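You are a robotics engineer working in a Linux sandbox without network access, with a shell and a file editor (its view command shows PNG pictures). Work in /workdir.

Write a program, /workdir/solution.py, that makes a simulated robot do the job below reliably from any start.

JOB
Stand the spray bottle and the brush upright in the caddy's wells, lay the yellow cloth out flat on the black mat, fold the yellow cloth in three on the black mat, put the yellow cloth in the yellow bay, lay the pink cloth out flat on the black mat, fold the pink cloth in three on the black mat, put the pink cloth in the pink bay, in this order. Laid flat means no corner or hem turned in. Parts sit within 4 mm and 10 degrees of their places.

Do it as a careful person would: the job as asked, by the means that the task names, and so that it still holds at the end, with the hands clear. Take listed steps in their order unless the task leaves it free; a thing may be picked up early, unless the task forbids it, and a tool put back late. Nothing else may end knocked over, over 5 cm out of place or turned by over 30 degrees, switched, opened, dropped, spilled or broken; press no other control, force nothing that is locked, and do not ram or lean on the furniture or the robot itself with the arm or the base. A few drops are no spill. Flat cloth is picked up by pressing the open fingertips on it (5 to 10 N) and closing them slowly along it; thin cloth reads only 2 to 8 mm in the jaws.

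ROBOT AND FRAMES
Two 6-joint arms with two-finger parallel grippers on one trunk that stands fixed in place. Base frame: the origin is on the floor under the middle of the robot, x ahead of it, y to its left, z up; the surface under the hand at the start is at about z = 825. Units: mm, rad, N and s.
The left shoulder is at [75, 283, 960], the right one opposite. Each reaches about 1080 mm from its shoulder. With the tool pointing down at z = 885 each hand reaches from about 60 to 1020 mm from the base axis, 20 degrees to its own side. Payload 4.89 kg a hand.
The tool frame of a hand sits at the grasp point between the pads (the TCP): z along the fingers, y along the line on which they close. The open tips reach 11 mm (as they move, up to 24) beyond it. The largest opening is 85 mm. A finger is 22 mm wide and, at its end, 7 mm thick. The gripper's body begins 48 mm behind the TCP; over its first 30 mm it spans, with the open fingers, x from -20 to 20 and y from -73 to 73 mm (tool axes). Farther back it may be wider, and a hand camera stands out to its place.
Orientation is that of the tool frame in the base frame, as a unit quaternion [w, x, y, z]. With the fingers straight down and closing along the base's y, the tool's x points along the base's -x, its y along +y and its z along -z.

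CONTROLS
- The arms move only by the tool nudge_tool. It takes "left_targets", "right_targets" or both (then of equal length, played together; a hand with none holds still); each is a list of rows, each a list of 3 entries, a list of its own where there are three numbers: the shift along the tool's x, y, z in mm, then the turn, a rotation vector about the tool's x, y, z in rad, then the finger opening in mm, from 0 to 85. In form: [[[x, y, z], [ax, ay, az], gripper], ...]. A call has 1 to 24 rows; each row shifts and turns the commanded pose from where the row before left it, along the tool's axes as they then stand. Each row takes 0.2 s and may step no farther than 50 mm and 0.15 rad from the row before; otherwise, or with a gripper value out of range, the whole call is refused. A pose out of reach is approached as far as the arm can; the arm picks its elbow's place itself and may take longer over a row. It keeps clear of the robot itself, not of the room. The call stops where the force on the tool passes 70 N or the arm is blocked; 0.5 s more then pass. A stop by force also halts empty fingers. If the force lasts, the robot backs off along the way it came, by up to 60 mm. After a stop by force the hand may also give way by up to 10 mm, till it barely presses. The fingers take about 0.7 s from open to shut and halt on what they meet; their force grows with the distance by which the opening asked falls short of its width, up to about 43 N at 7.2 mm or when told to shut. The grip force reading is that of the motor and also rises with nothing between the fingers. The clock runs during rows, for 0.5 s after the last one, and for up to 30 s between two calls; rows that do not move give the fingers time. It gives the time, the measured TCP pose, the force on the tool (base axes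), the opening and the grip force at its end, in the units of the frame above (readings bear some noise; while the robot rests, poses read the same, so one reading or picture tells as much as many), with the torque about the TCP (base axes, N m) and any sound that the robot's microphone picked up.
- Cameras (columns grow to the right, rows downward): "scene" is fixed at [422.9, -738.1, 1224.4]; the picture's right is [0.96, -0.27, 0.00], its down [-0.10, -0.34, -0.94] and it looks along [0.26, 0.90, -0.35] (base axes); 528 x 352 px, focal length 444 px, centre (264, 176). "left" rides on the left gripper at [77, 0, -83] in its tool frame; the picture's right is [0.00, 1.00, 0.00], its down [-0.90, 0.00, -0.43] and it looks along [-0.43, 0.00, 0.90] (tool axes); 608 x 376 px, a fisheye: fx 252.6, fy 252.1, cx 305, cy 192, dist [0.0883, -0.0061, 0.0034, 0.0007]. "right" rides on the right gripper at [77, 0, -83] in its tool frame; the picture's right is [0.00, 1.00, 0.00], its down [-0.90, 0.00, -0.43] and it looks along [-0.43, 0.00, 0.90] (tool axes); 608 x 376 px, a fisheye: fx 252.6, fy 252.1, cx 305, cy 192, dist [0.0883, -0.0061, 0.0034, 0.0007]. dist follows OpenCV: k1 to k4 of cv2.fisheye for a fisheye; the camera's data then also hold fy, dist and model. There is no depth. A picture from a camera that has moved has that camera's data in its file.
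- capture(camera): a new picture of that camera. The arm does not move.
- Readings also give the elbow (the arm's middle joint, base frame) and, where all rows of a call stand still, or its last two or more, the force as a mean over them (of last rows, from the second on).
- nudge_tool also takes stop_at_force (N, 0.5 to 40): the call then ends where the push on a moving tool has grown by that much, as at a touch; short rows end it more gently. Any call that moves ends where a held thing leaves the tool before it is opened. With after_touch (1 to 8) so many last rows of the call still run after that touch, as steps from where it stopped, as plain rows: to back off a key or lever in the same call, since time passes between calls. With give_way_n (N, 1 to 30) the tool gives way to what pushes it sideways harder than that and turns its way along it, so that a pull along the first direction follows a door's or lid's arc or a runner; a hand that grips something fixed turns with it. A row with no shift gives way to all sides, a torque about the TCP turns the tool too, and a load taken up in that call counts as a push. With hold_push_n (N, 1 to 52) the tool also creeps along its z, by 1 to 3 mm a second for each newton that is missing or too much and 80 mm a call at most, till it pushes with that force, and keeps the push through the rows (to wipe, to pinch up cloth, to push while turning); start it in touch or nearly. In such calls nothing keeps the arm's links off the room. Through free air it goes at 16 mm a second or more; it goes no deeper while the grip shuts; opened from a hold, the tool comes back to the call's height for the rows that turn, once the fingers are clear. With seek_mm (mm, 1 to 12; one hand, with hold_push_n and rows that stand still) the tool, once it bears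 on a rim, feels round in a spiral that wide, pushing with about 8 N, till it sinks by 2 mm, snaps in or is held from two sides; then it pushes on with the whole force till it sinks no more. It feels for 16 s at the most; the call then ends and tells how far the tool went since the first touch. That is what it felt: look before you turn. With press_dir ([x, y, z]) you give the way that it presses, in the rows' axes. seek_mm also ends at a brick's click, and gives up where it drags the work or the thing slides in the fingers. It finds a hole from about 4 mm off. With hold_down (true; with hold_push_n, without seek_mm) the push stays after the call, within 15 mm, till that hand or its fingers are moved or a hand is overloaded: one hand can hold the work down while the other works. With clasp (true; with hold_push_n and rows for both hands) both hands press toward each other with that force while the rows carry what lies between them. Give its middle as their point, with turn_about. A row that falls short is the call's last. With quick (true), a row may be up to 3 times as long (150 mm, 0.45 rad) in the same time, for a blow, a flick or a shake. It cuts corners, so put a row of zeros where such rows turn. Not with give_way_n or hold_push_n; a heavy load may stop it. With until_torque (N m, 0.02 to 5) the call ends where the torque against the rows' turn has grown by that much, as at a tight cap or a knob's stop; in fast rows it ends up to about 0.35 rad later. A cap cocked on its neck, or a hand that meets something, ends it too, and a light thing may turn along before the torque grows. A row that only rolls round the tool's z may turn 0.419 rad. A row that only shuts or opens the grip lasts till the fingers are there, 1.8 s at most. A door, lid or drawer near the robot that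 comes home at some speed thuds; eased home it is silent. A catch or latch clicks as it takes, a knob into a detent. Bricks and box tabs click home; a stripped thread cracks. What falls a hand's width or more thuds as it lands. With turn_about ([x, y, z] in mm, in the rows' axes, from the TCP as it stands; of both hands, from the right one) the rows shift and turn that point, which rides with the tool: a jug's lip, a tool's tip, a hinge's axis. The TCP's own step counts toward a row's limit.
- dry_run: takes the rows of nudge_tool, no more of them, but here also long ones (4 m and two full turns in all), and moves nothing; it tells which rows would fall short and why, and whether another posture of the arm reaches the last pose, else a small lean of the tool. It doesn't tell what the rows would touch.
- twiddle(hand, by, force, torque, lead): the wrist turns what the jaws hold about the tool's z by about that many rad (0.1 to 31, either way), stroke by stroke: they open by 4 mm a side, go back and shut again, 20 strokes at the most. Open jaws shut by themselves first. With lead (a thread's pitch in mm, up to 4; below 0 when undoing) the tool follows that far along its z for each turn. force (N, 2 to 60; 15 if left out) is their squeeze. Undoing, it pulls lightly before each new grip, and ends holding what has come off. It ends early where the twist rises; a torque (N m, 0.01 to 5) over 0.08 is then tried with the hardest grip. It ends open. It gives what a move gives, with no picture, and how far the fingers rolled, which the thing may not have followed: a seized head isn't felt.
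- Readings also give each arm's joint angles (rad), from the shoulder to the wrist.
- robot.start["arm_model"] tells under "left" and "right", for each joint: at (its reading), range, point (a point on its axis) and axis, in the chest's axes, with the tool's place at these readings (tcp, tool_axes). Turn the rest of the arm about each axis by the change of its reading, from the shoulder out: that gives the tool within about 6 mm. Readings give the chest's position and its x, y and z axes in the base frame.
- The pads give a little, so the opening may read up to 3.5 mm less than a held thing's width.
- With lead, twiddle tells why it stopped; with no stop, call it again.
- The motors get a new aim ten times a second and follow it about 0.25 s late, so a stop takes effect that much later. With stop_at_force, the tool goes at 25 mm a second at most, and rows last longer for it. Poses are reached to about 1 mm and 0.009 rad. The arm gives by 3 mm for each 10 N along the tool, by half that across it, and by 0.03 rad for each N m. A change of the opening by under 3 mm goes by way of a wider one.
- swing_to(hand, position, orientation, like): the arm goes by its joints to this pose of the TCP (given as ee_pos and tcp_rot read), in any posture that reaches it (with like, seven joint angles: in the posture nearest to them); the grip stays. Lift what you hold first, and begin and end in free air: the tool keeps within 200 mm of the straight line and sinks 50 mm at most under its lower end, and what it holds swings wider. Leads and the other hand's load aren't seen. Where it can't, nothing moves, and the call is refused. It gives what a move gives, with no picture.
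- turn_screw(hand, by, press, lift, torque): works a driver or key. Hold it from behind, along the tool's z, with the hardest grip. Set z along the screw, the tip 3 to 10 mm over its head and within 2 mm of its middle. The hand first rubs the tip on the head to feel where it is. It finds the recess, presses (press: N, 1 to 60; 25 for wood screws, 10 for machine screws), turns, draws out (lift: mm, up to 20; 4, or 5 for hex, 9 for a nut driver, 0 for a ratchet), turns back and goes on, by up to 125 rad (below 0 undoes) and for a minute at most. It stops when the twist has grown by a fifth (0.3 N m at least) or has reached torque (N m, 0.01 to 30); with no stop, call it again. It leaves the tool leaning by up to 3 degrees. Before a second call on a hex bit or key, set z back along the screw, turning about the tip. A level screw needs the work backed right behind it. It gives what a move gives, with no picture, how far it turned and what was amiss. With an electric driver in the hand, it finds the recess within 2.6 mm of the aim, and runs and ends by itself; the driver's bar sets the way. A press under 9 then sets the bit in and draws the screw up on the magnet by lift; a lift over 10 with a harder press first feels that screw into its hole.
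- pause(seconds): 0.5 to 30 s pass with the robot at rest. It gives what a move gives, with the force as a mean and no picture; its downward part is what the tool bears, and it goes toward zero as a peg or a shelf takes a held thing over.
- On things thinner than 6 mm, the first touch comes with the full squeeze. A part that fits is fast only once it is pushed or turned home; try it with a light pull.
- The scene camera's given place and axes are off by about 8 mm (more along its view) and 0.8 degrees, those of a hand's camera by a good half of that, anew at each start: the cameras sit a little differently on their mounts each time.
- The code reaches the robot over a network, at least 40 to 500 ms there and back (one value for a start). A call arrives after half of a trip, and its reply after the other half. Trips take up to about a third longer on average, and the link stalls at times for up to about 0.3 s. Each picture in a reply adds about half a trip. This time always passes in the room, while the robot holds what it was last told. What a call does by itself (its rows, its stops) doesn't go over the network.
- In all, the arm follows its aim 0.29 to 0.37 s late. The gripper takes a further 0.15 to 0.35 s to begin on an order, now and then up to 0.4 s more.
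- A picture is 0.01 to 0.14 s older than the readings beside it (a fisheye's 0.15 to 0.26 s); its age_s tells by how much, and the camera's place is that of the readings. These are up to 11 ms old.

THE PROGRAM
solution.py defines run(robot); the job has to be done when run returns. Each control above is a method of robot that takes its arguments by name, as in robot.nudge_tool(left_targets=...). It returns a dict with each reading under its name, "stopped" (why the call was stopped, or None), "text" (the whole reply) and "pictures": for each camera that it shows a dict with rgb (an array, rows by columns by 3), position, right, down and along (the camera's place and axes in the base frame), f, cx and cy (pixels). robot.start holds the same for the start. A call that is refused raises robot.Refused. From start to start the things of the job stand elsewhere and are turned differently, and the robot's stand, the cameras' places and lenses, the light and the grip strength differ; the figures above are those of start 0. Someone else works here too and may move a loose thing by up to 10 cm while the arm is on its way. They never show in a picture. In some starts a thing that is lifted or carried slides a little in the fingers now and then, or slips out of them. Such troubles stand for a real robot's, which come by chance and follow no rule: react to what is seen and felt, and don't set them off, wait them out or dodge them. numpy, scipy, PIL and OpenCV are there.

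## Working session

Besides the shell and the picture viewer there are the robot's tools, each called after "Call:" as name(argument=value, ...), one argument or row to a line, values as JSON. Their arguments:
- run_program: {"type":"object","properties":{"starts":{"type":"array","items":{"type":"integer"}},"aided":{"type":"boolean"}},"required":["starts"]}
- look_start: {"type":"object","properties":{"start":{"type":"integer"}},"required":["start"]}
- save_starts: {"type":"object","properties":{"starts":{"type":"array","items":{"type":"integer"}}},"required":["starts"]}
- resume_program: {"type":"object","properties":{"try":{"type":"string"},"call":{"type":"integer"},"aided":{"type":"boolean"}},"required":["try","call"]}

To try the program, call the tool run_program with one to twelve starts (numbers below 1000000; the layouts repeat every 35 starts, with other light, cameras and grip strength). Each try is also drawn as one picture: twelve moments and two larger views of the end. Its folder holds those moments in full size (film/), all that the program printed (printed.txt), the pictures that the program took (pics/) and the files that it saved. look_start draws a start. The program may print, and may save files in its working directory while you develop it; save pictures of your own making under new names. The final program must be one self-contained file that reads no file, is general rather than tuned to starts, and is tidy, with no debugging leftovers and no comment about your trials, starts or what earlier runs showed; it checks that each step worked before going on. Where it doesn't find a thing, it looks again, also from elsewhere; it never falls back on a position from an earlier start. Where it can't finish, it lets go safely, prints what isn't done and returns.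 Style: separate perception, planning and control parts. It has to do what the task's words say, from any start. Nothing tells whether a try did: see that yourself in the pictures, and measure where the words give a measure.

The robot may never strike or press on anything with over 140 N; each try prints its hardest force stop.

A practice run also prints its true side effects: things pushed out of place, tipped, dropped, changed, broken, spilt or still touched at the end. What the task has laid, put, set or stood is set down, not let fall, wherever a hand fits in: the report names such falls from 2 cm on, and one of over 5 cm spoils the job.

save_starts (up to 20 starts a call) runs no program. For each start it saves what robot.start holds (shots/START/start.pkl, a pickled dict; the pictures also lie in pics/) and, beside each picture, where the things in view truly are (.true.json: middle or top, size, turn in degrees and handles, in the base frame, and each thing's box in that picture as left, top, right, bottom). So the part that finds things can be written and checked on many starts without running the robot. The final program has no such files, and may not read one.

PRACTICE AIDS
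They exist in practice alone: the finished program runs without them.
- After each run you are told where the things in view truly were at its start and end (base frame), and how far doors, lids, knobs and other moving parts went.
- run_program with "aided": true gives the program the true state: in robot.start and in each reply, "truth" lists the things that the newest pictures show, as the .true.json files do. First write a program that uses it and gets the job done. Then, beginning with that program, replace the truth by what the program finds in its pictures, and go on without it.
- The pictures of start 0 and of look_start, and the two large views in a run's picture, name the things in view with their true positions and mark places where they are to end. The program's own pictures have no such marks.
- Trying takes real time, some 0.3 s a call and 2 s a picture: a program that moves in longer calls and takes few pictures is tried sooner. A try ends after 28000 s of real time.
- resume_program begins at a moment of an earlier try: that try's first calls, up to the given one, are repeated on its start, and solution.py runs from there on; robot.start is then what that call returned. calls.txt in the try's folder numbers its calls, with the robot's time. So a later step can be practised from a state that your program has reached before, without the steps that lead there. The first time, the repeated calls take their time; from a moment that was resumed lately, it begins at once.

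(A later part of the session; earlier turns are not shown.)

View /tmp/a.png

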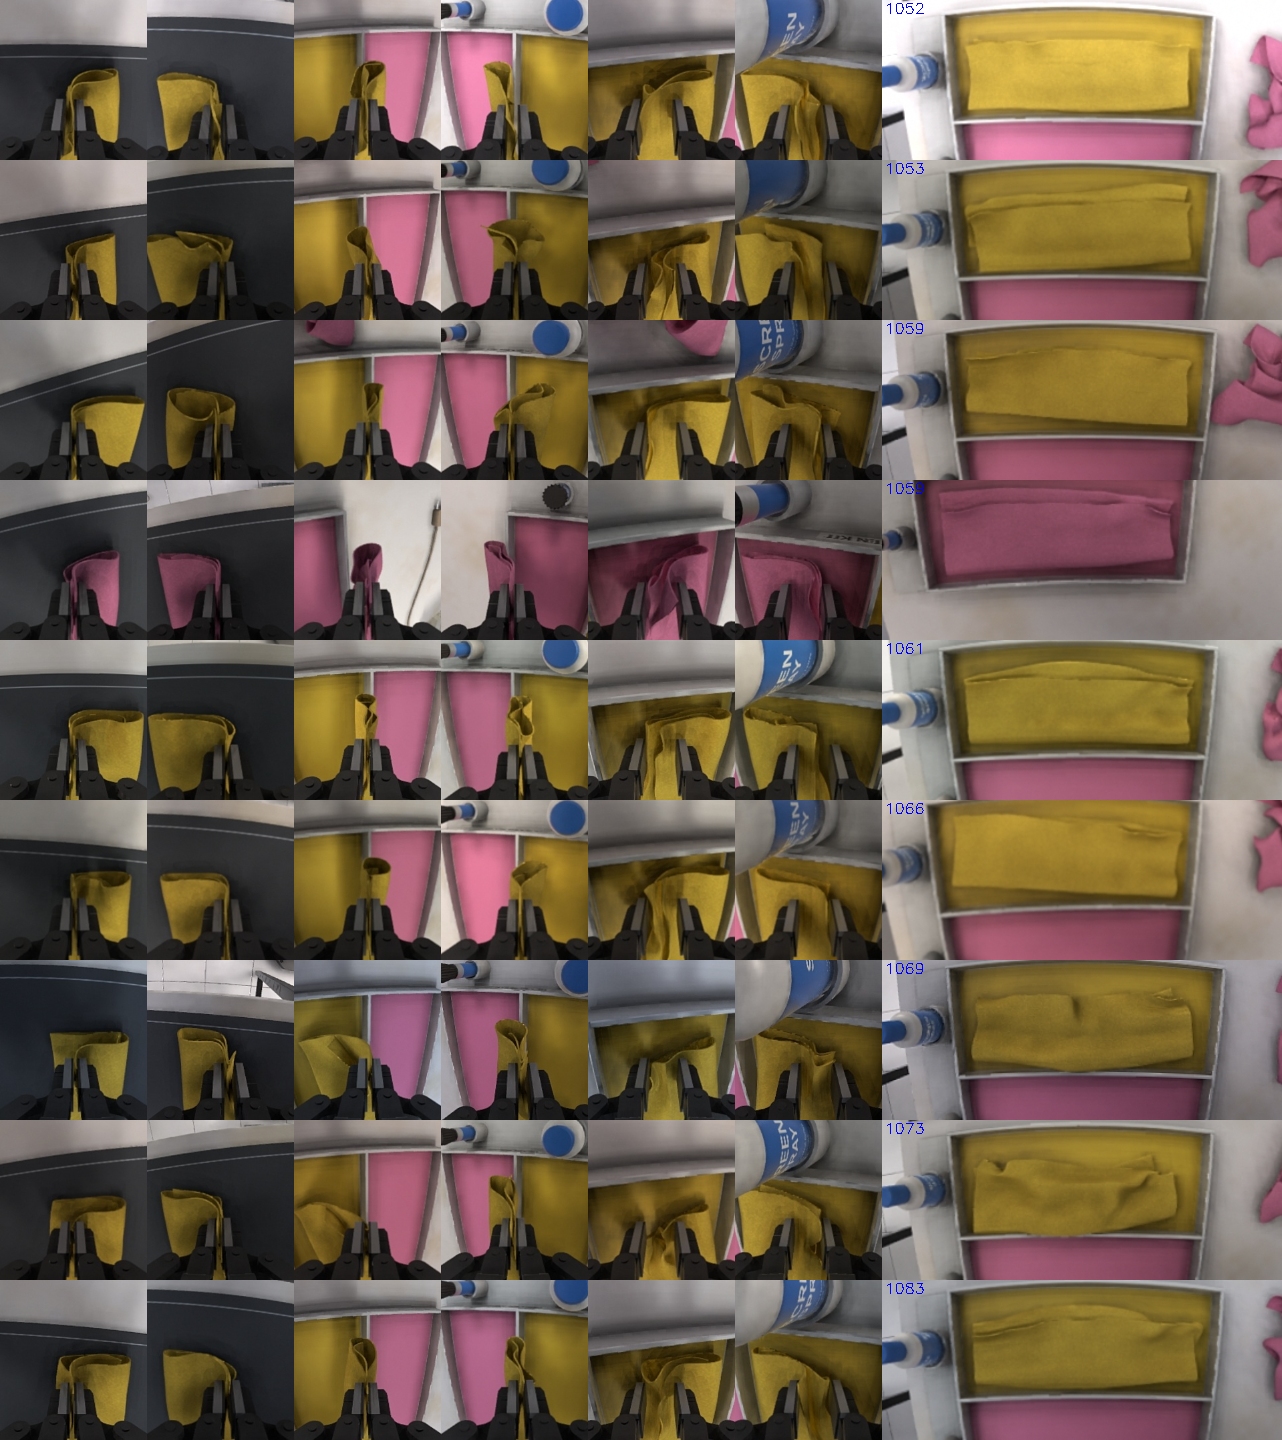

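```bash
cd /workdir; ls; ls src dev runs; wc -l src/*.py dev/*.py
```

```text
__pycache__
dev
old
pics
runs
shots
solution.py
src
start0
dev:
a.png
b.png
b.sh
build.sh
cam.py
dbg.py
e1.py
e10.py
e11.py
e12.py
e2.py
e3.py
e4.py
e5.py
e6.py
e7.py
e8.py
e9.py
ed.py
fake.py
lg.sh
lib0.py
lib1.py
load.py
logs.sh
m_left0.png
m_left1.png
m_left2.png
m_right0.png
m_right1.png
m_right2.png
m_scene0.png
m_scene1.png
m_scene2.png
mont.py
pick.py
pinchstat.py
short.sh
summ.py
summ.txt
summ2.py
t1.py
t2.py
t3.py
top_01.jpg
top_a.png
top_b.png
top_c.png
tops.py
v.png
x1.py
x2.py
x3.py
x4.py
x5.py

runs:
003_start3
004_start0
005_start0
006_start15
006_start42
006_start7
007_start112
007_start147
007_start182
007_start42
007_start7
007_start77
008_start112
008_start42
008_start7
008_start77
009_start112
009_start42
009_start7
009_start77
010_start112
010_start147
010_start182
010_start42
010_start7
010_start77
011_start42
012_start112
012_start42
012_start7
012_start77
013_start112
013_start147
013_start182
013_start42
013_start7
013_start77
014_start112
014_start147
014_start182
014_start217
014_start252
014_start287
014_start322
014_start357
014_start392
014_start42
014_start7
014_start77
015_start112
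015_start147
015_start182
015_start217
015_start252
015_start287
015_start322
015_start357
015_start392
015_start42
015_start7
015_start77
016_start1000
016_start1001
016_start1002
016_start1003
016_start1004
016_start1005
016_start1008
016_start1012
016_start1021
016_start1026
016_start1027
016_start1033
017_start1051
017_start1052
017_start1053
017_start1055
017_start1059
017_start1061
017_start1063
017_start1066
017_start1069
017_start1073
017_start1078
017_start1083

src:
10_geometry.py
20_camera.py
21_cloth.py
22_things.py
30_arms.py
31_holds.py
32_grips.py
40_control.py
41_bench.py
42_thing_hand.py
43_cloth_hands.py
50_scene.py
51_things_job.py
52_cloth_job.py
   112 src/10_geometry.py
   169 src/20_camera.py
   203 src/21_cloth.py
   180 src/22_things.py
   107 src/30_arms.py
    87 src/31_holds.py
   219 src/32_grips.py
   111 src/40_control.py
    60 src/41_bench.py
    68 src/42_thing_hand.py
   225 src/43_cloth_hands.py
    64 src/50_scene.py
   156 src/51_things_job.py
   226 src/52_cloth_job.py
    37 dev/cam.py
    64 dev/dbg.py
    33 dev/e1.py
    16 dev/e10.py
    21 dev/e11.py
    20 dev/e12.py
    17 dev/e2.py
    38 dev/e3.py
    51 dev/e4.py
    53 dev/e5.py
    19 dev/e6.py
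    28 dev/e7.py
    51 dev/e8.py
   135 dev/e9.py
     8 dev/ed.py
    92 dev/fake.py
    66 dev/lib0.py
    84 dev/lib1.py
    14 dev/load.py
    12 dev/mont.py
    10 dev/pick.py
    15 dev/pinchstat.py
    16 dev/summ.py
     9 dev/summ2.py
    12 dev/t1.py
     4 dev/t2.py
    12 dev/t3.py
    12 dev/tops.py
    37 dev/x1.py
    61 dev/x2.py
    31 dev/x3.py
   124 dev/x4.py
    11 dev/x5.py
  3200 total
```

```bash
cd /workdir; cat src/10_geometry.py src/20_camera.py
```

```text
from collections import namedtuple
from itertools import permutations, product

import cv2
import numpy as np
from scipy.ndimage import gaussian_filter1d, map_coordinates
from scipy.optimize import least_squares
from scipy.spatial.transform import Rotation

# ----------------------------------------------------------------------------
# Known sizes (mm) and shared geometry
# ----------------------------------------------------------------------------

LEFT, RIGHT = HANDS = ("left", "right")
OTHER = {LEFT: RIGHT, RIGHT: LEFT}
TABLE_Z = 825.0
MAT_SIDE, MAT_THICKNESS = 306.0, 2.0
TABLE_EDGE = -165.0             # on the mat's two sides toward the robot, from its middle
CLOTH_SIDE = 246.0
CADDY_SIZE, CADDY_FLOOR, WALL_HEIGHT, WELL_DEPTH = np.array([244.0, 338.0]), 4.0, 22.0, 24.5
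BAYS = {"yellow": np.array([-60.0, 25.0]), "pink": np.array([60.0, 25.0])}      # in the caddy's frame
BAY_SIZE = np.array([114.0, 280.0])
TIP = 24.0                      # nearly shut fingertips reach this far beyond the TCP
OPEN = 85.0
UP = np.array([0.0, 0.0, 1.0])
U, V = np.eye(2)

deg = np.radians
UPRIGHT = np.zeros(2)

# The place of a hand's shut fingertips, the heading that its camera looks toward, its opening and
# the lean of its fingers (a level vector: the way they point, as long as the angle). None: as before.
Pose = namedtuple("Pose", "p yaw grip lean", defaults=(None,) * 4)


class Failed(Exception):
    """A step that could not be done."""


def unit(v):
    v = np.asarray(v, float)
    return v / max(np.linalg.norm(v), 1e-9)


def norm(v):
    return np.linalg.norm(v, axis=-1)


def cross2(a, b):
    return a[..., 0] * b[..., 1] - a[..., 1] * b[..., 0]


def perp(v):
    return np.array([-v[1], v[0]])


def heading(v):
    return np.arctan2(v[1], v[0])


def direction(angle):
    return np.array([np.cos(angle), np.sin(angle)])


def turned(v, angle):
    return v * np.cos(angle) + perp(v) * np.sin(angle)


def wrap(angle, around=0.0, period=2 * np.pi):
    return around + (angle - around + period / 2) % period - period / 2


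def spin(angle):
    return Rotation.from_euler("z", angle).as_matrix()


def tool_axes(pose):
    tilt = Rotation.from_rotvec([pose.lean[1], -pose.lean[0], 0.0]).as_matrix()
    return tilt @ spin(pose.yaw) @ np.diag([-1.0, 1.0, -1.0])


def tcp(pose):
    return pose.p - TIP * tool_axes(pose)[:, 2]


def yaw_and_lean(axes):
    lean = unit(axes[:2, 2]) * np.arccos(np.clip(-axes[2, 2], -1, 1))
    level = Rotation.from_rotvec([lean[1], -lean[0], 0.0]).as_matrix().T @ axes
    return heading(-level[:, 0]), lean


def blend(a, b, t):
    return Pose(*(x + (y - x) * t for x, y in zip(a, b)))


class Frame:
    """A level frame: u and v lie along a surface, h is the height over it."""

    def __init__(self, origin, yaw):
        self.origin, self.yaw, self.axes = np.array(origin, float), yaw, spin(yaw)

    def world(self, uv, h=0.0):
        uv = np.asarray(uv, float)[..., :2]
        local = np.concatenate([uv, np.broadcast_to(h, uv.shape[:-1])[..., None]], -1)
        return self.origin + local @ self.axes.T

    def local(self, p):
        return (np.asarray(p, float) - self.origin) @ self.axes

    def along(self, uv):
        """A direction on the surface, in the base frame."""
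        return self.axes[:, :2] @ uv


# ----------------------------------------------------------------------------
# Perception: cameras
# ----------------------------------------------------------------------------

class View:
    """A fisheye picture of a hand's camera with its projection."""

    def __init__(self, picture, hand, opening, mount_error=np.zeros(6)):
        self.rgb, self.hand, self.opening = np.asarray(picture["rgb"], np.uint8), hand, opening
        self.focal = np.array([picture["f"], picture.get("fy", picture["f"])])
        self.centre = np.array([picture["cx"], picture["cy"]])
        self.dist = np.asarray(picture.get("dist", np.zeros(4)), float)
        self._given_place = np.array(picture["position"], float)
        self._given_axes = np.array([picture[k] for k in ("right", "down", "along")], float)
        self.correct(mount_error)

    def correct(self, mount_error):
        """Applies the camera's shift and turn on its mount, both in its own axes."""
        self.place = self._given_place + mount_error[:3] @ self._given_axes
        self.axes = Rotation.from_rotvec(mount_error[3:]).as_matrix().T @ self._given_axes

    def _bend(self, angle):
        return 1 + sum(k * angle ** (2 * i + 2) for i, k in enumerate(self.dist))

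    def project(self, points):
        q = (np.asarray(points, float) - self.place) @ self.axes.T
        radius = np.maximum(np.hypot(q[..., 0], q[..., 1]), 1e-9)
        angle = np.arctan2(radius, q[..., 2])
        return q[..., :2] * (angle * self._bend(angle) / radius)[..., None] * self.focal + self.centre

    def ray(self, pixels):
        m = (np.asarray(pixels, float) - self.centre) / self.focal
        bent = np.maximum(norm(m), 1e-9)
        angle = bent
        for _ in range(12):
            angle = bent / self._bend(angle)
        sideways = m * (np.sin(angle) / bent)[..., None]
        return np.concatenate([sideways, np.cos(angle)[..., None]], -1) @ self.axes

    def on_plane(self, pixels, z):
        ray = self.ray(pixels)
        return self.place + ray * (z - self.place[2]) / ray[..., 2:]

    def sees(self, pixels):
        """Whether pixels lie in the picture and clear of the hand's own fingers."""
        x, y = pixels[..., 0], pixels[..., 1]
        height, width = self.rgb.shape[:2]
        m = (pixels - self.centre) / self.focal
        inside = (x > 2) & (x < width - 3) & (y > 2) & (y < height - 3) & (norm(m) < 1.18)
        side, below = np.abs(m[..., 0]), m[..., 1] - 0.10
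        gap = self.opening / 250.0
        finger = (below > 0) & (side > gap - 0.09) & (side < gap + 0.2 + 1.35 * below)
        return inside & ~finger & (below < 0.52)

    def sample(self, points, image):
        """The image's values where the points show, and whether they do."""
        pixels = self.project(points)
        values = map_coordinates(image, [pixels[..., 1], pixels[..., 0]], order=1, mode="nearest")
        return values, self.sees(pixels)

    def grey(self):
        return cv2.cvtColor(self.rgb, cv2.COLOR_RGB2GRAY).astype(np.float32)

    def from_above(self, frame, grid, h=0.0):
        """The picture redrawn on a grid of a level plane, and where that is valid."""
        pixels = self.project(frame.world(grid, h)).astype(np.float32)
        return cv2.remap(self.rgb, pixels[..., 0], pixels[..., 1], cv2.INTER_CUBIC), self.sees(pixels)


def square_grid(centre, half, step):
    """Points of a square, as a picture seen from above: u to the right, v upward."""
    ticks = np.arange(-half + step / 2, half, step)
    return np.stack(np.meshgrid(centre[0] + ticks, centre[1] - ticks), -1)


def rectangle_rim(size, spacing, margin):
    """Points along a rectangle's sides, their outward normals and the sides' distances."""
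    points, normals = [], []
    for k in range(4):
        normal = np.round(direction(k * np.pi / 2))
        out, along = size[k % 2] / 2, size[1 - k % 2] / 2 - margin
        for t in np.arange(-along, along + 1e-6, spacing):
            points.append(normal * out + perp(normal) * t)
            normals.append(normal)
    return np.array(points), np.array(normals)


def find_edges(view, image, frame, points, normals, reach, least, h=0.0):
    """Pixels near the points where the image rises most along the normals, and which were found."""
    step = 0.25
    offsets = np.arange(-reach - 2, reach + 2 + step / 2, step)
    across = points[:, None] + normals[:, None] * offsets[:, None]
    profile, seen = view.sample(frame.world(across, np.reshape(h, (-1, 1))), image)
    slope = gaussian_filter1d(profile, 3, axis=1, order=1, mode="nearest")
    best = np.clip(np.argmax(slope[:, 8:-8], 1) + 8, 8, len(offsets) - 9)
    window = best[:, None] + np.arange(-8, 9)
    rows = np.arange(len(points))[:, None]
    weight = np.maximum(slope[rows, window] - 0.5 * slope[rows, best[:, None]], 0) + 1e-9
    found = (offsets[window] * weight).sum(1) / weight.sum(1)
    rise = profile[rows, window][:, -1] - profile[rows, window][:, 0]
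    good = seen.all(1) & (rise > least) & (np.abs(found) < reach - step)
    return view.project(frame.world(points + normals * found[:, None], h)), good


# ----------------------------------------------------------------------------
# Perception: the mat, and the cameras' mounts measured on it
# ----------------------------------------------------------------------------

def find_mat(views):
    """The frame of the dark square with a bright rim, roughly; None if there is none."""
    step, best = 4.0, (0.0, None)
    grid = square_grid((0, 0), 520, step)
    inner, outer = (int(round(s / step)) | 1 for s in (MAT_SIDE - 10, MAT_SIDE + 26))
    for yaw in deg(np.arange(-90, 0, 3.0)):
        frame = Frame([600, 0, TABLE_Z + MAT_THICKNESS], yaw)
        dark, bright, count = np.zeros((3,) + grid.shape[:2], np.float32)
        for view in views:
            rgb, seen = view.from_above(frame, grid)
            white = np.percentile(view.grey(), 85)
            value, spread = rgb.max(-1), np.ptp(rgb, axis=-1)
            dark += seen & (value < 0.6 * white) & (value > 0.08 * white) & (spread < 0.2 * white)
            bright += seen & (rgb.min(-1) > 0.6 * white)
            count += seen
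        dark, bright = dark / np.maximum(count, 1), bright / np.maximum(count, 1)
        total = lambda image, size: cv2.boxFilter(image, -1, (size, size), normalize=False)
        rim = (total(bright, outer) - total(bright, inner + 4)) / (outer ** 2 - (inner + 4) ** 2)
        score = total(dark - bright, inner) / inner ** 2 + 0.5 * rim
        index = np.unravel_index(np.argmax(score), score.shape)
        if score[index] > best[0]:
            best = (score[index], Frame(frame.world(grid[index]), yaw))
    return best[1] if best[0] > 0.85 else None


def fit_mounts(views, mat):
    """Fits the mat's place and both cameras' mount errors to the mat's edges in the views.

    Returns the mat's frame, the mount errors by hand and the edges' scatter in mm.
    """
    points, normals = rectangle_rim((MAT_SIDE, MAT_SIDE), 6.0, 12.0)
    images = [np.sqrt(view.grey()) for view in views]
    spread = np.r_[[4.0] * 3, [0.008] * 3]

    def unpack(x):
        mounts = {LEFT: x[4:10] * spread, RIGHT: x[10:16] * spread}
        for view in views:
            view.correct(mounts[view.hand])
        return Frame([x[0], x[1], mat.origin[2]], x[2] / 100), mounts

    def misses(x, edges):
        frame, _ = unpack(x)
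        parts = []
        for view, (pixels, good) in zip(views, edges):
            at = view.on_plane(pixels[good], frame.origin[2])
            miss = (frame.local(at)[:, :2] * normals[good]).sum(1) - MAT_SIDE / 2
            scale = norm(at - view.place) ** 2 / (view.place[2] - frame.origin[2]) / 250
            parts.append(miss / scale - x[3])
        return np.concatenate(parts)

    x = np.r_[mat.origin[:2], mat.yaw * 100, np.zeros(13)]
    for reach in (16.0, 6.0, 3.0, 2.0):
        frame, _ = unpack(x)
        edges = [find_edges(v, image, frame, points, normals, reach, 1.5) for v, image in zip(views, images)]
        x = least_squares(lambda x: np.r_[misses(x, edges), x[3], 0.3 * x[4:]], x,
                          loss="cauchy", f_scale=reach / 4).x
    left_over = misses(x, edges)
    frame, mounts = unpack(x)
    return frame, mounts, (np.median(np.abs(left_over)) if len(left_over) > 200 else np.inf)
```

```bash
cd /workdir; cat src/21_cloth.py
```

```text
# ----------------------------------------------------------------------------
# Perception: cloth
# ----------------------------------------------------------------------------

Dye = namedtuple("Dye", "hues saturation weights")
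DYES = {"yellow": Dye((17, 35), 110, (0.5, 0.5, -1.0)), "pink": Dye((150, 179), 55, (1.0, -1.0, 0.0))}

# A point of the rim that sticks out; trust (0 to 1) tells how much it looks like a cut corner,
# and bends how crooked the rim is after and before it.
Corner = namedtuple("Corner", "at inward trust bends", defaults=((0.0, 0.0),))


def colour_mask(rgb, colour):
    """Where the colour shows, out to half its strength at a blurred edge."""
    dye = DYES[colour]
    hue, saturation, value = cv2.split(cv2.cvtColor(rgb, cv2.COLOR_RGB2HSV))
    strength = cv2.GaussianBlur(rgb.astype(np.float32) @ np.float32(dye.weights), (0, 0), 1.0)
    right_hue = (hue > dye.hues[0]) & (hue < dye.hues[1]) & (value > 25)
    pure = cv2.morphologyEx((right_hue & (saturation > dye.saturation)).astype(np.uint8), cv2.MORPH_OPEN, disc(1))
    if not pure.any():
        return pure > 0
    core = cv2.erode(cv2.morphologyEx(pure, cv2.MORPH_CLOSE, disc(3)), disc(8))
    full = cv2.dilate(strength * pure, disc(7))
    rim = (cv2.dilate(pure, disc(4)) > 0) & (strength > 0.5 * full) & (strength > 0.25 * np.median(strength[pure > 0]))
    return rim | (core > 0)


def disc(radius):
    return cv2.getStructuringElement(cv2.MORPH_ELLIPSE, (2 * radius + 1,) * 2)


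def fit_line(points):
    """Middle, direction (first to last point) and scatter of points along a line."""
    middle = points.mean(0)
    along = np.linalg.svd(points - middle, full_matrices=False)[2][0]
    along = along * np.sign(along @ (points[-1] - points[0]))
    return middle, along, cross2(points - middle, along).std()


class Outline:
    """The rim of a cloth seen from above: points a millimetre apart, anticlockwise; and dark creases within it."""

    def __init__(self, points, hidden, creases):
        self.points, self.hidden, self.creases = points, hidden, creases
        twice = cross2(points, np.roll(points, -1, 0))
        self.area = twice.sum() / 2
        self.centre = ((points + np.roll(points, -1, 0)) * twice[:, None]).sum(0) / (3 * twice.sum())
        self.corners = self._corners()

    def rim_point(self, i):
        p, n = self.points, len(self.points)
        return Corner(p[i], unit(perp(p[(i + 15) % n] - p[i - 15])), 0.0)

    def _corners(self):
        p, n = self.points, len(self.points)
        before, after = p - np.roll(p, 9, 0), np.roll(p, -9, 0) - p
        turn = np.arctan2(cross2(before, after), (before * after).sum(1))
        corners = []
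        for i in np.flatnonzero(turn > deg(25)):
            near = np.arange(i - 12, i + 13) % n
            if turn[i] == turn[near].max() and not self.hidden[near].any():
                inward = unit(perp(unit(p[(i + 20) % n] - p[(i + 3) % n]) + unit(p[i - 3] - p[i - 20])))
                bends = [fit_line(p[(i + s * np.arange(4, 60)) % n])[2] for s in (1, -1)]
                corners.append(Corner(p[i], inward, (self._squareness(i, 18) + self._squareness(i, 40)) / 2, bends))
        return corners

    def _squareness(self, i, leg):
        """How well two straight hems of this length meet in a sharp right angle at point i."""
        p, n = self.points, len(self.points)
        (m0, d0, e0), (m1, d1, e1) = (fit_line(p[(i + s * np.arange(4, leg)) % n]) for s in (-1, 1))
        if abs(cross2(d0, d1)) < 0.3:
            return 0.0
        meet = m0 + d0 * cross2(m1 - m0, d1) / cross2(d0, d1)
        angle = np.arccos(np.clip(d0 @ d1, -1, 1))
        rounding = max(norm(p[np.arange(i - 8, i + 9) % n] - meet).min() - 1.5, 0)
        return np.exp(-((angle - np.pi / 2) / deg(20)) ** 2 - (rounding / 2.5) ** 2 - ((e0 + e1) * 15 / leg) ** 2)


def find_creases(rgb, rim):
    """The pixels within a contour that lie in narrow shadows."""
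    inside = cv2.fillPoly(np.zeros(rgb.shape[:2], np.uint8), [rim], 1)
    red = cv2.GaussianBlur(rgb[..., 0].astype(np.float32), (0, 0), 2) * inside
    depth = cv2.morphologyEx(red, cv2.MORPH_BLACKHAT, disc(14))
    return (depth > 0.07 * np.median(red[inside > 0])) & (cv2.erode(inside, disc(6)) > 0)


def find_cloth(view, frame, colour, allowed, centre=(0, 0), half=270, h=1.0):
    """The outline of the largest patch of the colour within allowed(u, v); None if there is none."""
    step = 0.5
    grid = square_grid(centre, half, step)
    rgb, seen = view.from_above(frame, grid, h)
    seen &= allowed(grid[..., 0], grid[..., 1])
    mask = colour_mask(rgb * seen[..., None], colour).astype(np.uint8)
    rims = cv2.findContours(mask, cv2.RETR_EXTERNAL, cv2.CHAIN_APPROX_NONE)[0]
    rim = max(rims, key=cv2.contourArea, default=None)
    if rim is None or cv2.contourArea(rim) * step ** 2 < 1500:
        return None
    cols, rows = rim[:, 0].T
    unseen = cv2.dilate(np.pad(~seen, 1, constant_values=True).astype(np.uint8), disc(3))[1:-1, 1:-1]
    points = gaussian_filter1d(grid[rows, cols], 1.5, axis=0, mode="wrap")
    length = np.r_[0, np.cumsum(norm(np.diff(points, axis=0)))]
    even = np.arange(0, length[-1], 1.0)
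    hidden = np.interp(even, length, unseen[rows, cols]) > 0
    points = np.stack([np.interp(even, length, points[:, k]) for k in (0, 1)], 1)
    outline = Outline(points, hidden, grid[::2, ::2][find_creases(rgb, rim)[::2, ::2]])
    DEBUG_outline(rgb, grid, outline)
    return outline


class Box:
    """The rectangle that most of an outline follows; its axes a and b are those nearest u and v."""

    def __init__(self, outline):
        p = outline.points[~outline.hidden]
        along = np.roll(p, -8, 0) - np.roll(p, 8, 0)
        headings = np.arctan2(along[:, 1], along[:, 0])
        angle = np.angle(np.exp(4j * headings).sum()) / 4
        for width in deg([20, 10, 5]):
            off = wrap(headings - angle, 0, np.pi / 2)
            angle += np.average(off, weights=np.exp(-(off / width) ** 2) + 1e-9)
        self.angle, self.axes = angle, np.array([direction(angle), perp(direction(angle))])
        limits = np.zeros((2, 2))
        for k, axis in enumerate(self.axes):
            for side, sign in enumerate((-1, 1)):
                facing = np.abs(wrap(headings - heading(perp(sign * axis)))) < deg(20)
                reach = (p[facing] if facing.sum() > 15 else p) @ axis * sign
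                limits[k, side] = sign * np.percentile(reach, 65 if facing.sum() > 15 else 100)
        self.size = limits[:, 1] - limits[:, 0]
        self.centre = limits.mean(1) @ self.axes
        self.outline = outline

    def point(self, ab):
        return self.centre + np.asarray(ab, float) @ self.axes

    def corner(self, signs):
        return self.point(np.asarray(signs) * self.size / 2)

    def inward(self, signs):
        return unit(-np.asarray(signs, float) @ self.axes)

    def missing(self, signs):
        """How far the cloth stays short of a corner of the box, along the diagonal."""
        return ((self.outline.points - self.corner(signs)) @ self.inward(signs)).min()

    def tip(self, signs):
        """The cloth's own corner nearest to one of the box; its trust is nil if the rim is blunt there."""
        near = [c for c in self.outline.corners if norm(c.at - self.corner(signs)) < 60]
        blunt = Corner(self.corner(signs) + self.missing(signs) * self.inward(signs), self.inward(signs), 0.0)
        return max(near + [blunt], key=lambda corner: corner.trust)

    def misfit(self):
        """How far the outline strays from the box at most."""
        outside = np.abs((self.outline.points - self.centre) @ self.axes.T) - self.size / 2
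        return np.abs(outside.max(1)).max()

    def hem_point(self, side, along):
        """The point of the rim on one side along a, at a given place along b."""
        local = (self.outline.points - self.centre) @ self.axes.T
        return self.point((side * np.median(np.abs(local[(local[:, 0] * side > 0) & (np.abs(local[:, 1] - along) < 8), 0])), along))

    def spread(self):
        """Whether the cloth lies open, though perhaps rumpled."""
        return self.outline.area > 0.87 * CLOTH_SIDE ** 2 and np.abs(self.size - CLOTH_SIDE).max() < 28

    def blunt_corners(self):
        return [signs for signs in BOX_CORNERS if self.tip(signs).trust < 0.3]

    def creased_at(self, signs):
        """Whether shadows on the cloth show a fold on top of it at a corner."""
        return (norm(self.outline.creases - self.corner(signs)) < 2 * self.missing(signs) + 25).sum() > 10

    def flat(self):
        """Whether the cloth lies on the mat at its full size, with straight hems and four sharp corners."""
        return (self.outline.area > 0.97 * CLOTH_SIDE ** 2 and np.abs(self.size - CLOTH_SIDE).max() < 6
                and self.misfit() < 6 and min(self.tip(signs).trust for signs in BOX_CORNERS) > 0.55
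                and np.abs(self.outline.points).max() < MAT_SIDE / 2 - 3 and abs(self.angle) < deg(8))

    def folded_to(self, width):
        return abs(self.size[0] - width) < 0.06 * width + 4 and abs(self.size[1] - CLOTH_SIDE) < 16 and self.misfit() < 11


BOX_CORNERS = ((-1, -1), (1, -1), (1, 1), (-1, 1))

# A folded cloth in its bay: its middle, its size and its turn, in the bay's frame.
Strip = namedtuple("Strip", "centre size angle")


def find_strip(view, bay):
    """The folded cloth on a floor of its own colour, found by the shadow along its edges; None if none shows."""
    points, normals = rectangle_rim((72.0, 240.0), 4.0, 8.0)
    shadow = -100 * np.log(cv2.GaussianBlur(view.rgb[..., 0].astype(np.float32), (0, 0), 0.6) + 10)
    pixels, good = find_edges(view, shadow, bay, points, normals, 16.0, 5.0, 4.0)
    at, normals = bay.local(view.on_plane(pixels[good], bay.origin[2] + 4.0))[:, :2], normals[good]

    def misses(x):
        return (((at - x[:2]) @ spin(x[4] / 100)[:2, :2]) * normals).sum(1) - np.abs(normals) @ x[2:4] / 2
    x = least_squares(misses, [0.0, 0.0, 80.0, CLOTH_SIDE, 0.0], loss="cauchy", f_scale=2.0).x if good.sum() > 60 else None
    DEBUG_strip(view, pixels[good], x, good.mean(), x is not None and (np.abs(misses(x)) < 3).sum() / len(good))
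    if x is None or (np.abs(misses(x)) < 3).sum() < 0.45 * len(good):
        return None
    return Strip(x[:2], x[2:4], x[4] / 100)
```

```bash
cd /workdir; cat src/30_arms.py src/32_grips.py
```

```text
# ----------------------------------------------------------------------------
# Planning: what the arms can reach
# ----------------------------------------------------------------------------

SHOULDER = {LEFT: np.array([60.0, 420.0, 960.0]), RIGHT: np.array([60.0, -420.0, 960.0])}
SIDE = {LEFT: 1.0, RIGHT: -1.0}
ARM_LENGTH, WRIST_OFFSET, WRIST_LINK, HAND_LENGTH = 788.0, 127.0, 100.0, 266.0
ROLL_RANGE = deg(160)


def arm_heading(hand, p):
    """Heading of the arm's plane with the hand at p: the middle of the wrist's roll."""
    out = (p - SHOULDER[hand])[:2]
    return heading(out) + SIDE[hand] * np.arcsin(min(WRIST_OFFSET / norm(out), 1))


def outward(hand, p):
    return unit((p - SHOULDER[hand])[:2])


def wrist(hand, p, lean):
    """Where the wrist's two outer joints meet, and the forearm's end."""
    along = tool_axes(Pose(p, 0.0, OPEN, lean))[:, 2]
    last = p - HAND_LENGTH * along
    across = np.cross(UP, np.r_[direction(arm_heading(hand, last)), 0.0])
    middle = last - WRIST_LINK * unit(np.cross(along, across))
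    return middle, middle + SIDE[hand] * WRIST_OFFSET * across


def reaches(hand, p, lean=UPRIGHT):
    return norm(wrist(hand, p, lean)[1] - SHOULDER[hand]) <= ARM_LENGTH


def lean_to_reach(hand, p, toward=None, start=UPRIGHT):
    """The least further lean, outward or along a given way, that brings p within reach."""
    toward = outward(hand, p) if toward is None else toward
    for angle in deg(np.arange(0, 52, 2.0)):
        if reaches(hand, p, start + angle * toward):
            break
    return start + angle * toward


def within_reach(hand, pose):
    """The pose, leaning outward if the arm needs that to get there."""
    return pose if reaches(hand, pose.p, pose.lean) else pose._replace(lean=lean_to_reach(hand, pose.p))


def in_roll_range(hand, p, yaw):
    return abs(yaw - arm_heading(hand, p)) <= ROLL_RANGE


def tip_rise(opening):
    """How far open fingertips stay short of shut ones."""
    return np.interp(opening, [0, 20, 40, 60, 85], [0.0, -0.2, 1.2, 5.0, 13.0])


def hand_balls(hand, pose):
    """Balls that enclose a hand with its camera and wrist: centres and radii."""
    half = pose.grip / 2
    fingers = ((half + 4, 10, 13), (half + 10, -15, 16), (half / 2 + 30, -40, 20), (half / 4 + 42, -68, 21))
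    balls = np.array([(0, s * y, z, r) for s in (-1, 1) for y, z, r in fingers]
                     + [(0, 0, -100, 42), (0, 0, -150, 44), (0, 0, -200, 44), (0, 0, -250, 48),
                        (84, 0, -92, 30), (60, 0, -125, 28), (-52, 0, -150, 26)], float)
    middle, forearm = wrist(hand, pose.p, pose.lean)
    links = [middle, (middle + forearm) / 2, forearm]
    return np.r_[tcp(pose) + balls[:, :3] @ tool_axes(pose).T, links], np.r_[balls[:, 3], 55, 55, 58]


def gap_between(left, right):
    (a, ra), (b, rb) = hand_balls(LEFT, left), hand_balls(RIGHT, right)
    return (norm(a[:, None] - b) - ra[:, None] - rb).min()


class Obstacles:
    """The table, the caddy as a block, and other things as posts: by name, rows of x, y, top and radius."""

    def __init__(self, caddy):
        self.caddy, self.posts = caddy, {}

    def note(self, thing, sighting):
        self.posts[thing.name] = np.array([np.r_[centre[:2], centre[2] + radius, radius] for centre, radius in
                                           zip(*thing_balls(thing, sighting.foot, sighting.axis))])

    def room(self, hand, pose, without=None):
        """How far a hand stays off them; its fingertips may touch the table."""
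        centres, radii = hand_balls(hand, pose)
        return min((centres[:, 2] - TABLE_Z - radii)[radii > 16].min(), self.room_for(centres, radii, without))

    def room_for(self, centres, radii, without=None):
        local = self.caddy.local(centres)
        outside = np.c_[np.abs(local[:, :2]) - CADDY_SIZE / 2, local[:, 2] - WELL_DEPTH]
        gaps = [room_among(posts, centres, radii) for name, posts in self.posts.items() if name != without]
        return min([(norm(np.maximum(outside, 0)) - radii).min()] + gaps)


def room_among(posts, centres, radii):
    aside = norm(centres[:, None, :2] - posts[:, :2]) - posts[:, 3]
    above = centres[:, 2:] - posts[:, 2]
    return (np.hypot(np.maximum(aside, 0), np.maximum(above, 0)) - radii[:, None]).min(initial=np.inf)


def thing_balls(thing, foot, axis):
    radius = max(part[2] for part in thing.parts)
    along = np.linspace(radius, thing.length - radius, 5)
    return foot + along[:, None] * axis, np.full(5, radius)


# ----------------------------------------------------------------------------
# Planning: where and how to pinch cloth (places and directions in the mat's frame)
# ----------------------------------------------------------------------------

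CORNER_OPENING, CORNER_LIP, CORNER_MARGIN = 34.0, 7.0, 17.0
SURE = 0.58                     # trust from which a tip counts as a cut corner
NEXT_CORNER = 215.0             # from the jaws, a hem's other end is nearer than this, the opposite corner farther
LEAST_GAP, LEAST_ROOM = 8.0, 6.0

# A pinch: its middle, the way from the outer finger to the inner one, the hand's yaw and lean,
# the opening that it starts with, the trust that it takes a corner, and that corner's bisector.
Pinch = namedtuple("Pinch", "at inward yaw lean opening trust bisector")

# A lane to lay cloth in: the way it is drawn, the left hand's side, the hands' way (pairs of distance along
# the lane and height), where the held corners end (middle between them, and half their distance), and its merit.
Lane = namedtuple("Lane", "drag left way middle half merit")
OVER_EDGE = ((TABLE_EDGE - 40, 265.0), (TABLE_EDGE - 40, 130.0), (TABLE_EDGE + 15, 70.0))
FROM_ABOVE = np.array([(0.0, 270.0), (30.0, 225.0), (100.0, 175.0), (175.0, 115.0)])
HALF = CLOTH_SIDE / 2
AWAY_LANES = (Lane(V, -U, OVER_EDGE, HALF * V, HALF, 30.0), Lane(U, V, OVER_EDGE, HALF * U, HALF, 30.0))
BACK_LANES = (Lane(-V, -U, FROM_ABOVE - (205, 0), -HALF * V, HALF, 10.0),
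              Lane(-U, V, FROM_ABOVE - (145, 0), -HALF * U, HALF, 0.0))
DIAGONAL_LANE = Lane(-U, V, 0.85 * FROM_ABOVE - (135, 0), np.array([-100.0, 30.0]), np.sqrt(2) * HALF, 0.0)

# How to lay cloth held at two corners: the lane and, for each hand, its pinch, its turn on the way and where it ends.
Lay = namedtuple("Lay", "lane pinches turns ends merit")


def pair_merit(a, b, distance):
    """How likely two tips with these trusts are to be the ends of one hem."""
    return a * b * np.interp(distance, [150, 190, 262, 290], [0, 1, 1, 0])


def from_tip(pinch):
    """The way from a corner's tip to the shut jaws, with the cloth laid flat."""
    aside = np.sqrt(2) * pinch.bisector - pinch.inward
    return (CORNER_LIP + CORNER_OPENING) * pinch.inward + CORNER_MARGIN * aside


class Planner:
    """Chooses poses on the mat that the arms reach and that keep clear of things and of each other."""

    def __init__(self, mat, obstacles):
        self.mat, self.obstacles = mat, obstacles

    def pose(self, pinch, h=0.0):
        """The pose with a pinch's open fingertips h over the mat."""
        rise = 11 * np.sin(norm(pinch.lean)) - tip_rise(pinch.opening)
        return Pose(self.mat.world(pinch.at, h + rise), pinch.yaw, pinch.opening, pinch.lean)

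    def pinches(self, hand, rim, inset, opening, may_lean=False):
        """The pinches that close square to the rim at a point, the least rolled first."""
        at = rim.at + inset * rim.inward
        above = self.mat.world(at, 60.0)
        across = self.mat.along(perp(rim.inward))[:2]
        lean = lean_to_reach(hand, above, across * np.sign(across @ outward(hand, above)))
        if norm(lean) > (deg(32) if may_lean else 0):
            return []
        yaws = self.mat.yaw + heading(rim.inward) + np.pi * (np.arange(-3, 3) + 0.5)
        options = [Pinch(at, rim.inward, yaw, lean, opening, rim.trust, rim.inward)
                   for yaw in sorted(yaws, key=lambda yaw: abs(yaw - arm_heading(hand, above)))
                   if in_roll_range(hand, above, yaw)]
        return [p for p in options if self.obstacles.room(hand, self.pose(p)) > LEAST_ROOM]

    def corner_pinches(self, hand, corner, may_lean=False):
        """The pinches that close along either hem of a corner, as cloth pleats best that way."""
        options = []
        for side, bend in zip((-1, 1), corner.bends):
            along, aside = turned(corner.inward, side * deg(45)), turned(corner.inward, -side * deg(45))
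            rim = Corner(corner.at + CORNER_MARGIN * aside, along, corner.trust - 0.02 * min(bend, 4))
            options += [pinch._replace(bisector=corner.inward) for pinch in
                        self.pinches(hand, rim, CORNER_LIP + CORNER_OPENING / 2, CORNER_OPENING, may_lean)]
        return options

    def single(self, outline, rng):
        """The left hand's pinch that most likely takes a corner; None if it reaches no rim."""
        options = []
        for corner in outline.corners:
            options += self.corner_pinches(LEFT, corner, True) if corner.trust > 0.25 else []
        rims = [outline.rim_point(i) for i in range(0, len(outline.points), 30) if not outline.hidden[i]]
        for rim in outline.corners + rims:
            options += self.pinches(LEFT, rim._replace(trust=0.0), 30.0, 40.0, True)

        def merit(pinch):
            facing = direction(pinch.yaw - self.mat.yaw) @ turned(pinch.bisector, deg(45))
            return (pinch.trust + norm(pinch.at - outline.centre) / 600 - norm(pinch.lean) / 3 + 0.04 * facing
                    - self.trail_turn(pinch)[1] + rng.uniform(0, 0.03))
        return max(options, key=merit, default=None)

    def trail_turn(self, pinch, offset=0.0):
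        """The left hand's turn that lets the cloth trail behind its corner, and its cost."""
        best = heading(-V) - heading(pinch.bisector) + offset
        turns = [(wrap(best) + k * np.pi, 0.3 * (k % 2)) for k in range(-2, 3)]
        return min(((turn, cost + 0.02 * abs(turn)) for turn, cost in turns
                    if all(in_roll_range(LEFT, self.mat.world((0, v)), pinch.yaw + turn) for v in (-110, 250))),
                   key=lambda option: option[1])

    def hem(self, outline, rng):
        """The best lay that starts with pinching two sure corners of one hem; None if there is none."""
        sure, options = [corner for corner in outline.corners if corner.trust > SURE], []
        for a, b in permutations(sure, 2):
            merit = pair_merit(a.trust, b.trust, norm(a.at - b.at))
            lay = merit > 0.25 and self.lay(self.corner_pinches(LEFT, a), self.corner_pinches(RIGHT, b))
            if lay:
                options.append((merit + lay.merit / 120 + rng.uniform(0, 0.15), lay))
        return max(options, key=lambda option: option[0], default=(0, None))[1]

    def second(self, outline, held, may_be_opposite):
        """The lay for the right hand taking the next corner to the left hand's, or else the opposite one."""
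        for opposite in (False, True)[:1 + may_be_opposite]:
            near, far = (NEXT_CORNER, 340.0) if opposite else (135.0, NEXT_CORNER + 30 * (not may_be_opposite))
            for corner in sorted(outline.corners, key=lambda corner: -corner.trust):
                if corner.trust > SURE - 0.15 * opposite and near <= norm(corner.at - held.at) < far:
                    toward = self.mat.along(unit(corner.at - held.at))[:2]
                    leaning = [held._replace(lean=angle * toward) for angle in deg([0, 14, 28])]
                    lay = self.lay(leaning, self.corner_pinches(RIGHT, corner), opposite)
                    if lay:
                        return lay
        return None

    def lay(self, lefts, rights, diagonal=False):
        """Chooses among each hand's pinches and among the lanes that keep the cloth's upper face up."""
        options = []
        for left, right in product(lefts, rights):
            hem = left.at - right.at
            if abs(wrap(self.mat.yaw + heading(hem) - np.pi / 2)) < deg(100):
                lanes = AWAY_LANES if cross2(hem, left.bisector + right.bisector) > 0 else BACK_LANES
                options += [self._lay_in(lane, {LEFT: left, RIGHT: right}) for lane in ([DIAGONAL_LANE] if diagonal else lanes)]
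        return max(filter(None, options), key=lambda lay: lay.merit, default=None)

    def _lay_in(self, lane, pinches):
        """The lay with these pinches in a lane; None if the wrists or the room between the hands don't allow it."""
        left, right = pinches[LEFT], pinches[RIGHT]
        swing = wrap(heading(lane.left) - heading(left.at - right.at))
        inward = {h: -SIDE[h] * lane.left - lane.drag * (lane is not DIAGONAL_LANE) for h in HANDS}
        turns = {h: wrap(heading(inward[h]) - heading(pinches[h].bisector), swing) for h in HANDS}
        ends = {h: lane.middle + SIDE[h] * lane.half * lane.left + turned(from_tip(pinches[h]), turns[h]) for h in HANDS}
        places = {h: [self.mat.world(ends[h] - t * lane.drag) for t in (290, 0)] for h in HANDS}
        if not all(in_roll_range(h, p, pinches[h].yaw + turns[h]) for h in HANDS for p in places[h]):
            return None
        gaps = [gap_between(self.pose(left), self.pose(right, h)) for h in (0.0, 40.0)]
        for t in (0.0, 0.5, 1.0):
            gaps.append(gap_between(*(Pose(places[h][1], pinches[h].yaw + swing * (1 - t) + turns[h] * t, 0.0, UPRIGHT)
                                      for h in HANDS)))
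        rolled = sum(abs(pinches[h].yaw - arm_heading(h, places[h][1])) for h in HANDS)
        across_hem = sum(abs(turned(pinches[h].inward, turns[h]) @ lane.drag) for h in HANDS)
        merit = lane.merit + min(*gaps, 20.0) + 15 * across_hem - rolled - 4 * abs(swing) - 30 * norm(left.lean)
        return Lay(lane, pinches, turns, ends, merit) if min(gaps) > LEAST_GAP else None

    def pair(self, corners, inset, opening):
        """A pinch for each hand at its own place on the rim, with the most room between the hands."""
        options = [{LEFT: left, RIGHT: right} for left in self.pinches(LEFT, corners[LEFT], inset, opening)
                   for right in self.pinches(RIGHT, corners[RIGHT], inset, opening)]
        if not options:
            raise Failed("the cloth lies out of reach")
        return max(options, key=lambda o: min(gap_between(self.pose(o[LEFT]), self.pose(o[RIGHT])), 60.0))

    def view(self, hand, centre, looks, yaw):
        """A pose from which a hand's camera sees the table round a place, looking along one of these ways."""
        height, ahead = (231.0, 45.0) if hand == RIGHT else (180.0, -10.0)
        poses = [Pose(self.mat.world(centre + ahead * look, height), self.mat.yaw + heading(look) + k * 2 * np.pi,
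                      OPEN, UPRIGHT) for look in looks for k in (-1, 0, 1)]
        pose = min((p for p in poses if in_roll_range(hand, p.p, p.yaw)), key=lambda p: abs(p.yaw - yaw))
        while not reaches(hand, pose.p):
            pose = pose._replace(p=pose.p - np.r_[10 * outward(hand, pose.p), 0.0])
        return pose

    def free_yaw(self, hand, places, yaw):
        """The yaw nearest to the given one at which shut fingers stand freely on these places."""
        def merit(turn):
            poses = [Pose(self.mat.world(at), yaw + turn, 0.0, UPRIGHT) for at in places]
            allowed = all(in_roll_range(hand, pose.p, pose.yaw) for pose in poses)
            return allowed, min(15.0, *(self.obstacles.room(hand, pose) for pose in poses)), -abs(turn)
        return yaw + max(deg(np.arange(-180, 181, 20.0)), key=merit)


def square_for(box):
    """The flat cloth's place nearest to a box that lies well within the mat: middle and axes."""
    angle = np.clip(box.angle, -deg(5), deg(5))
    play = MAT_SIDE / 2 - 14 - HALF * (np.cos(angle) + abs(np.sin(angle)))
    return np.clip(box.centre, -play, play), np.array([direction(angle), perp(direction(angle))])


def corner_moves(box):
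    """For each corner of a box, the place to press and the shift that brings it to its place on the mat."""
    centre, axes = square_for(box)
    moves = {}
    for signs in BOX_CORNERS:
        tip, goal = box.tip(signs), centre + np.array(signs) * HALF @ axes
        sharp = tip.trust > 0.3
        moves[signs] = (tip.at + (16 if sharp else 38) * box.inward(signs), goal - (tip.at if sharp else box.corner(signs)))
    return moves


def by_hand(moves, pair):
    right, left = sorted(pair, key=lambda signs: 1.1 * signs[1] - signs[0])
    return {LEFT: moves[left], RIGHT: moves[right]}


def smoothing_moves(box):
    """Which two corners to draw where: by hand, the place to press and its shift."""
    moves = corner_moves(box)
    pull = {signs: -shift @ box.inward(signs) for signs, (_, shift) in moves.items()}
    if norm(square_for(box)[0] - box.centre) > 16:
        return by_hand(moves, sorted(BOX_CORNERS, key=pull.get)[2:])
    diagonals = BOX_CORNERS[::2], BOX_CORNERS[1::2]
    return by_hand(moves, max(diagonals, key=lambda pair: sum(norm(moves[s][1]) + pull[s] for s in pair)))


def unrolling_moves(box, signs, on_top):
    """The moves that roll a turned corner out: one on top is stroked outward, one beneath drawn inward."""
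    moves, opposite = corner_moves(box), (-signs[0], -signs[1])
    depth, inward = box.missing(signs), box.inward(signs)
    start, length = (0.7 * depth + 6, -2 * depth - 12) if on_top else (8.0, 1.6 * depth + 12)
    moves[signs] = (box.corner(signs) + (depth + start) * inward, length * inward)
    moves[opposite] = (moves[opposite][0], np.zeros(2))
    return by_hand(moves, (signs, opposite))
```

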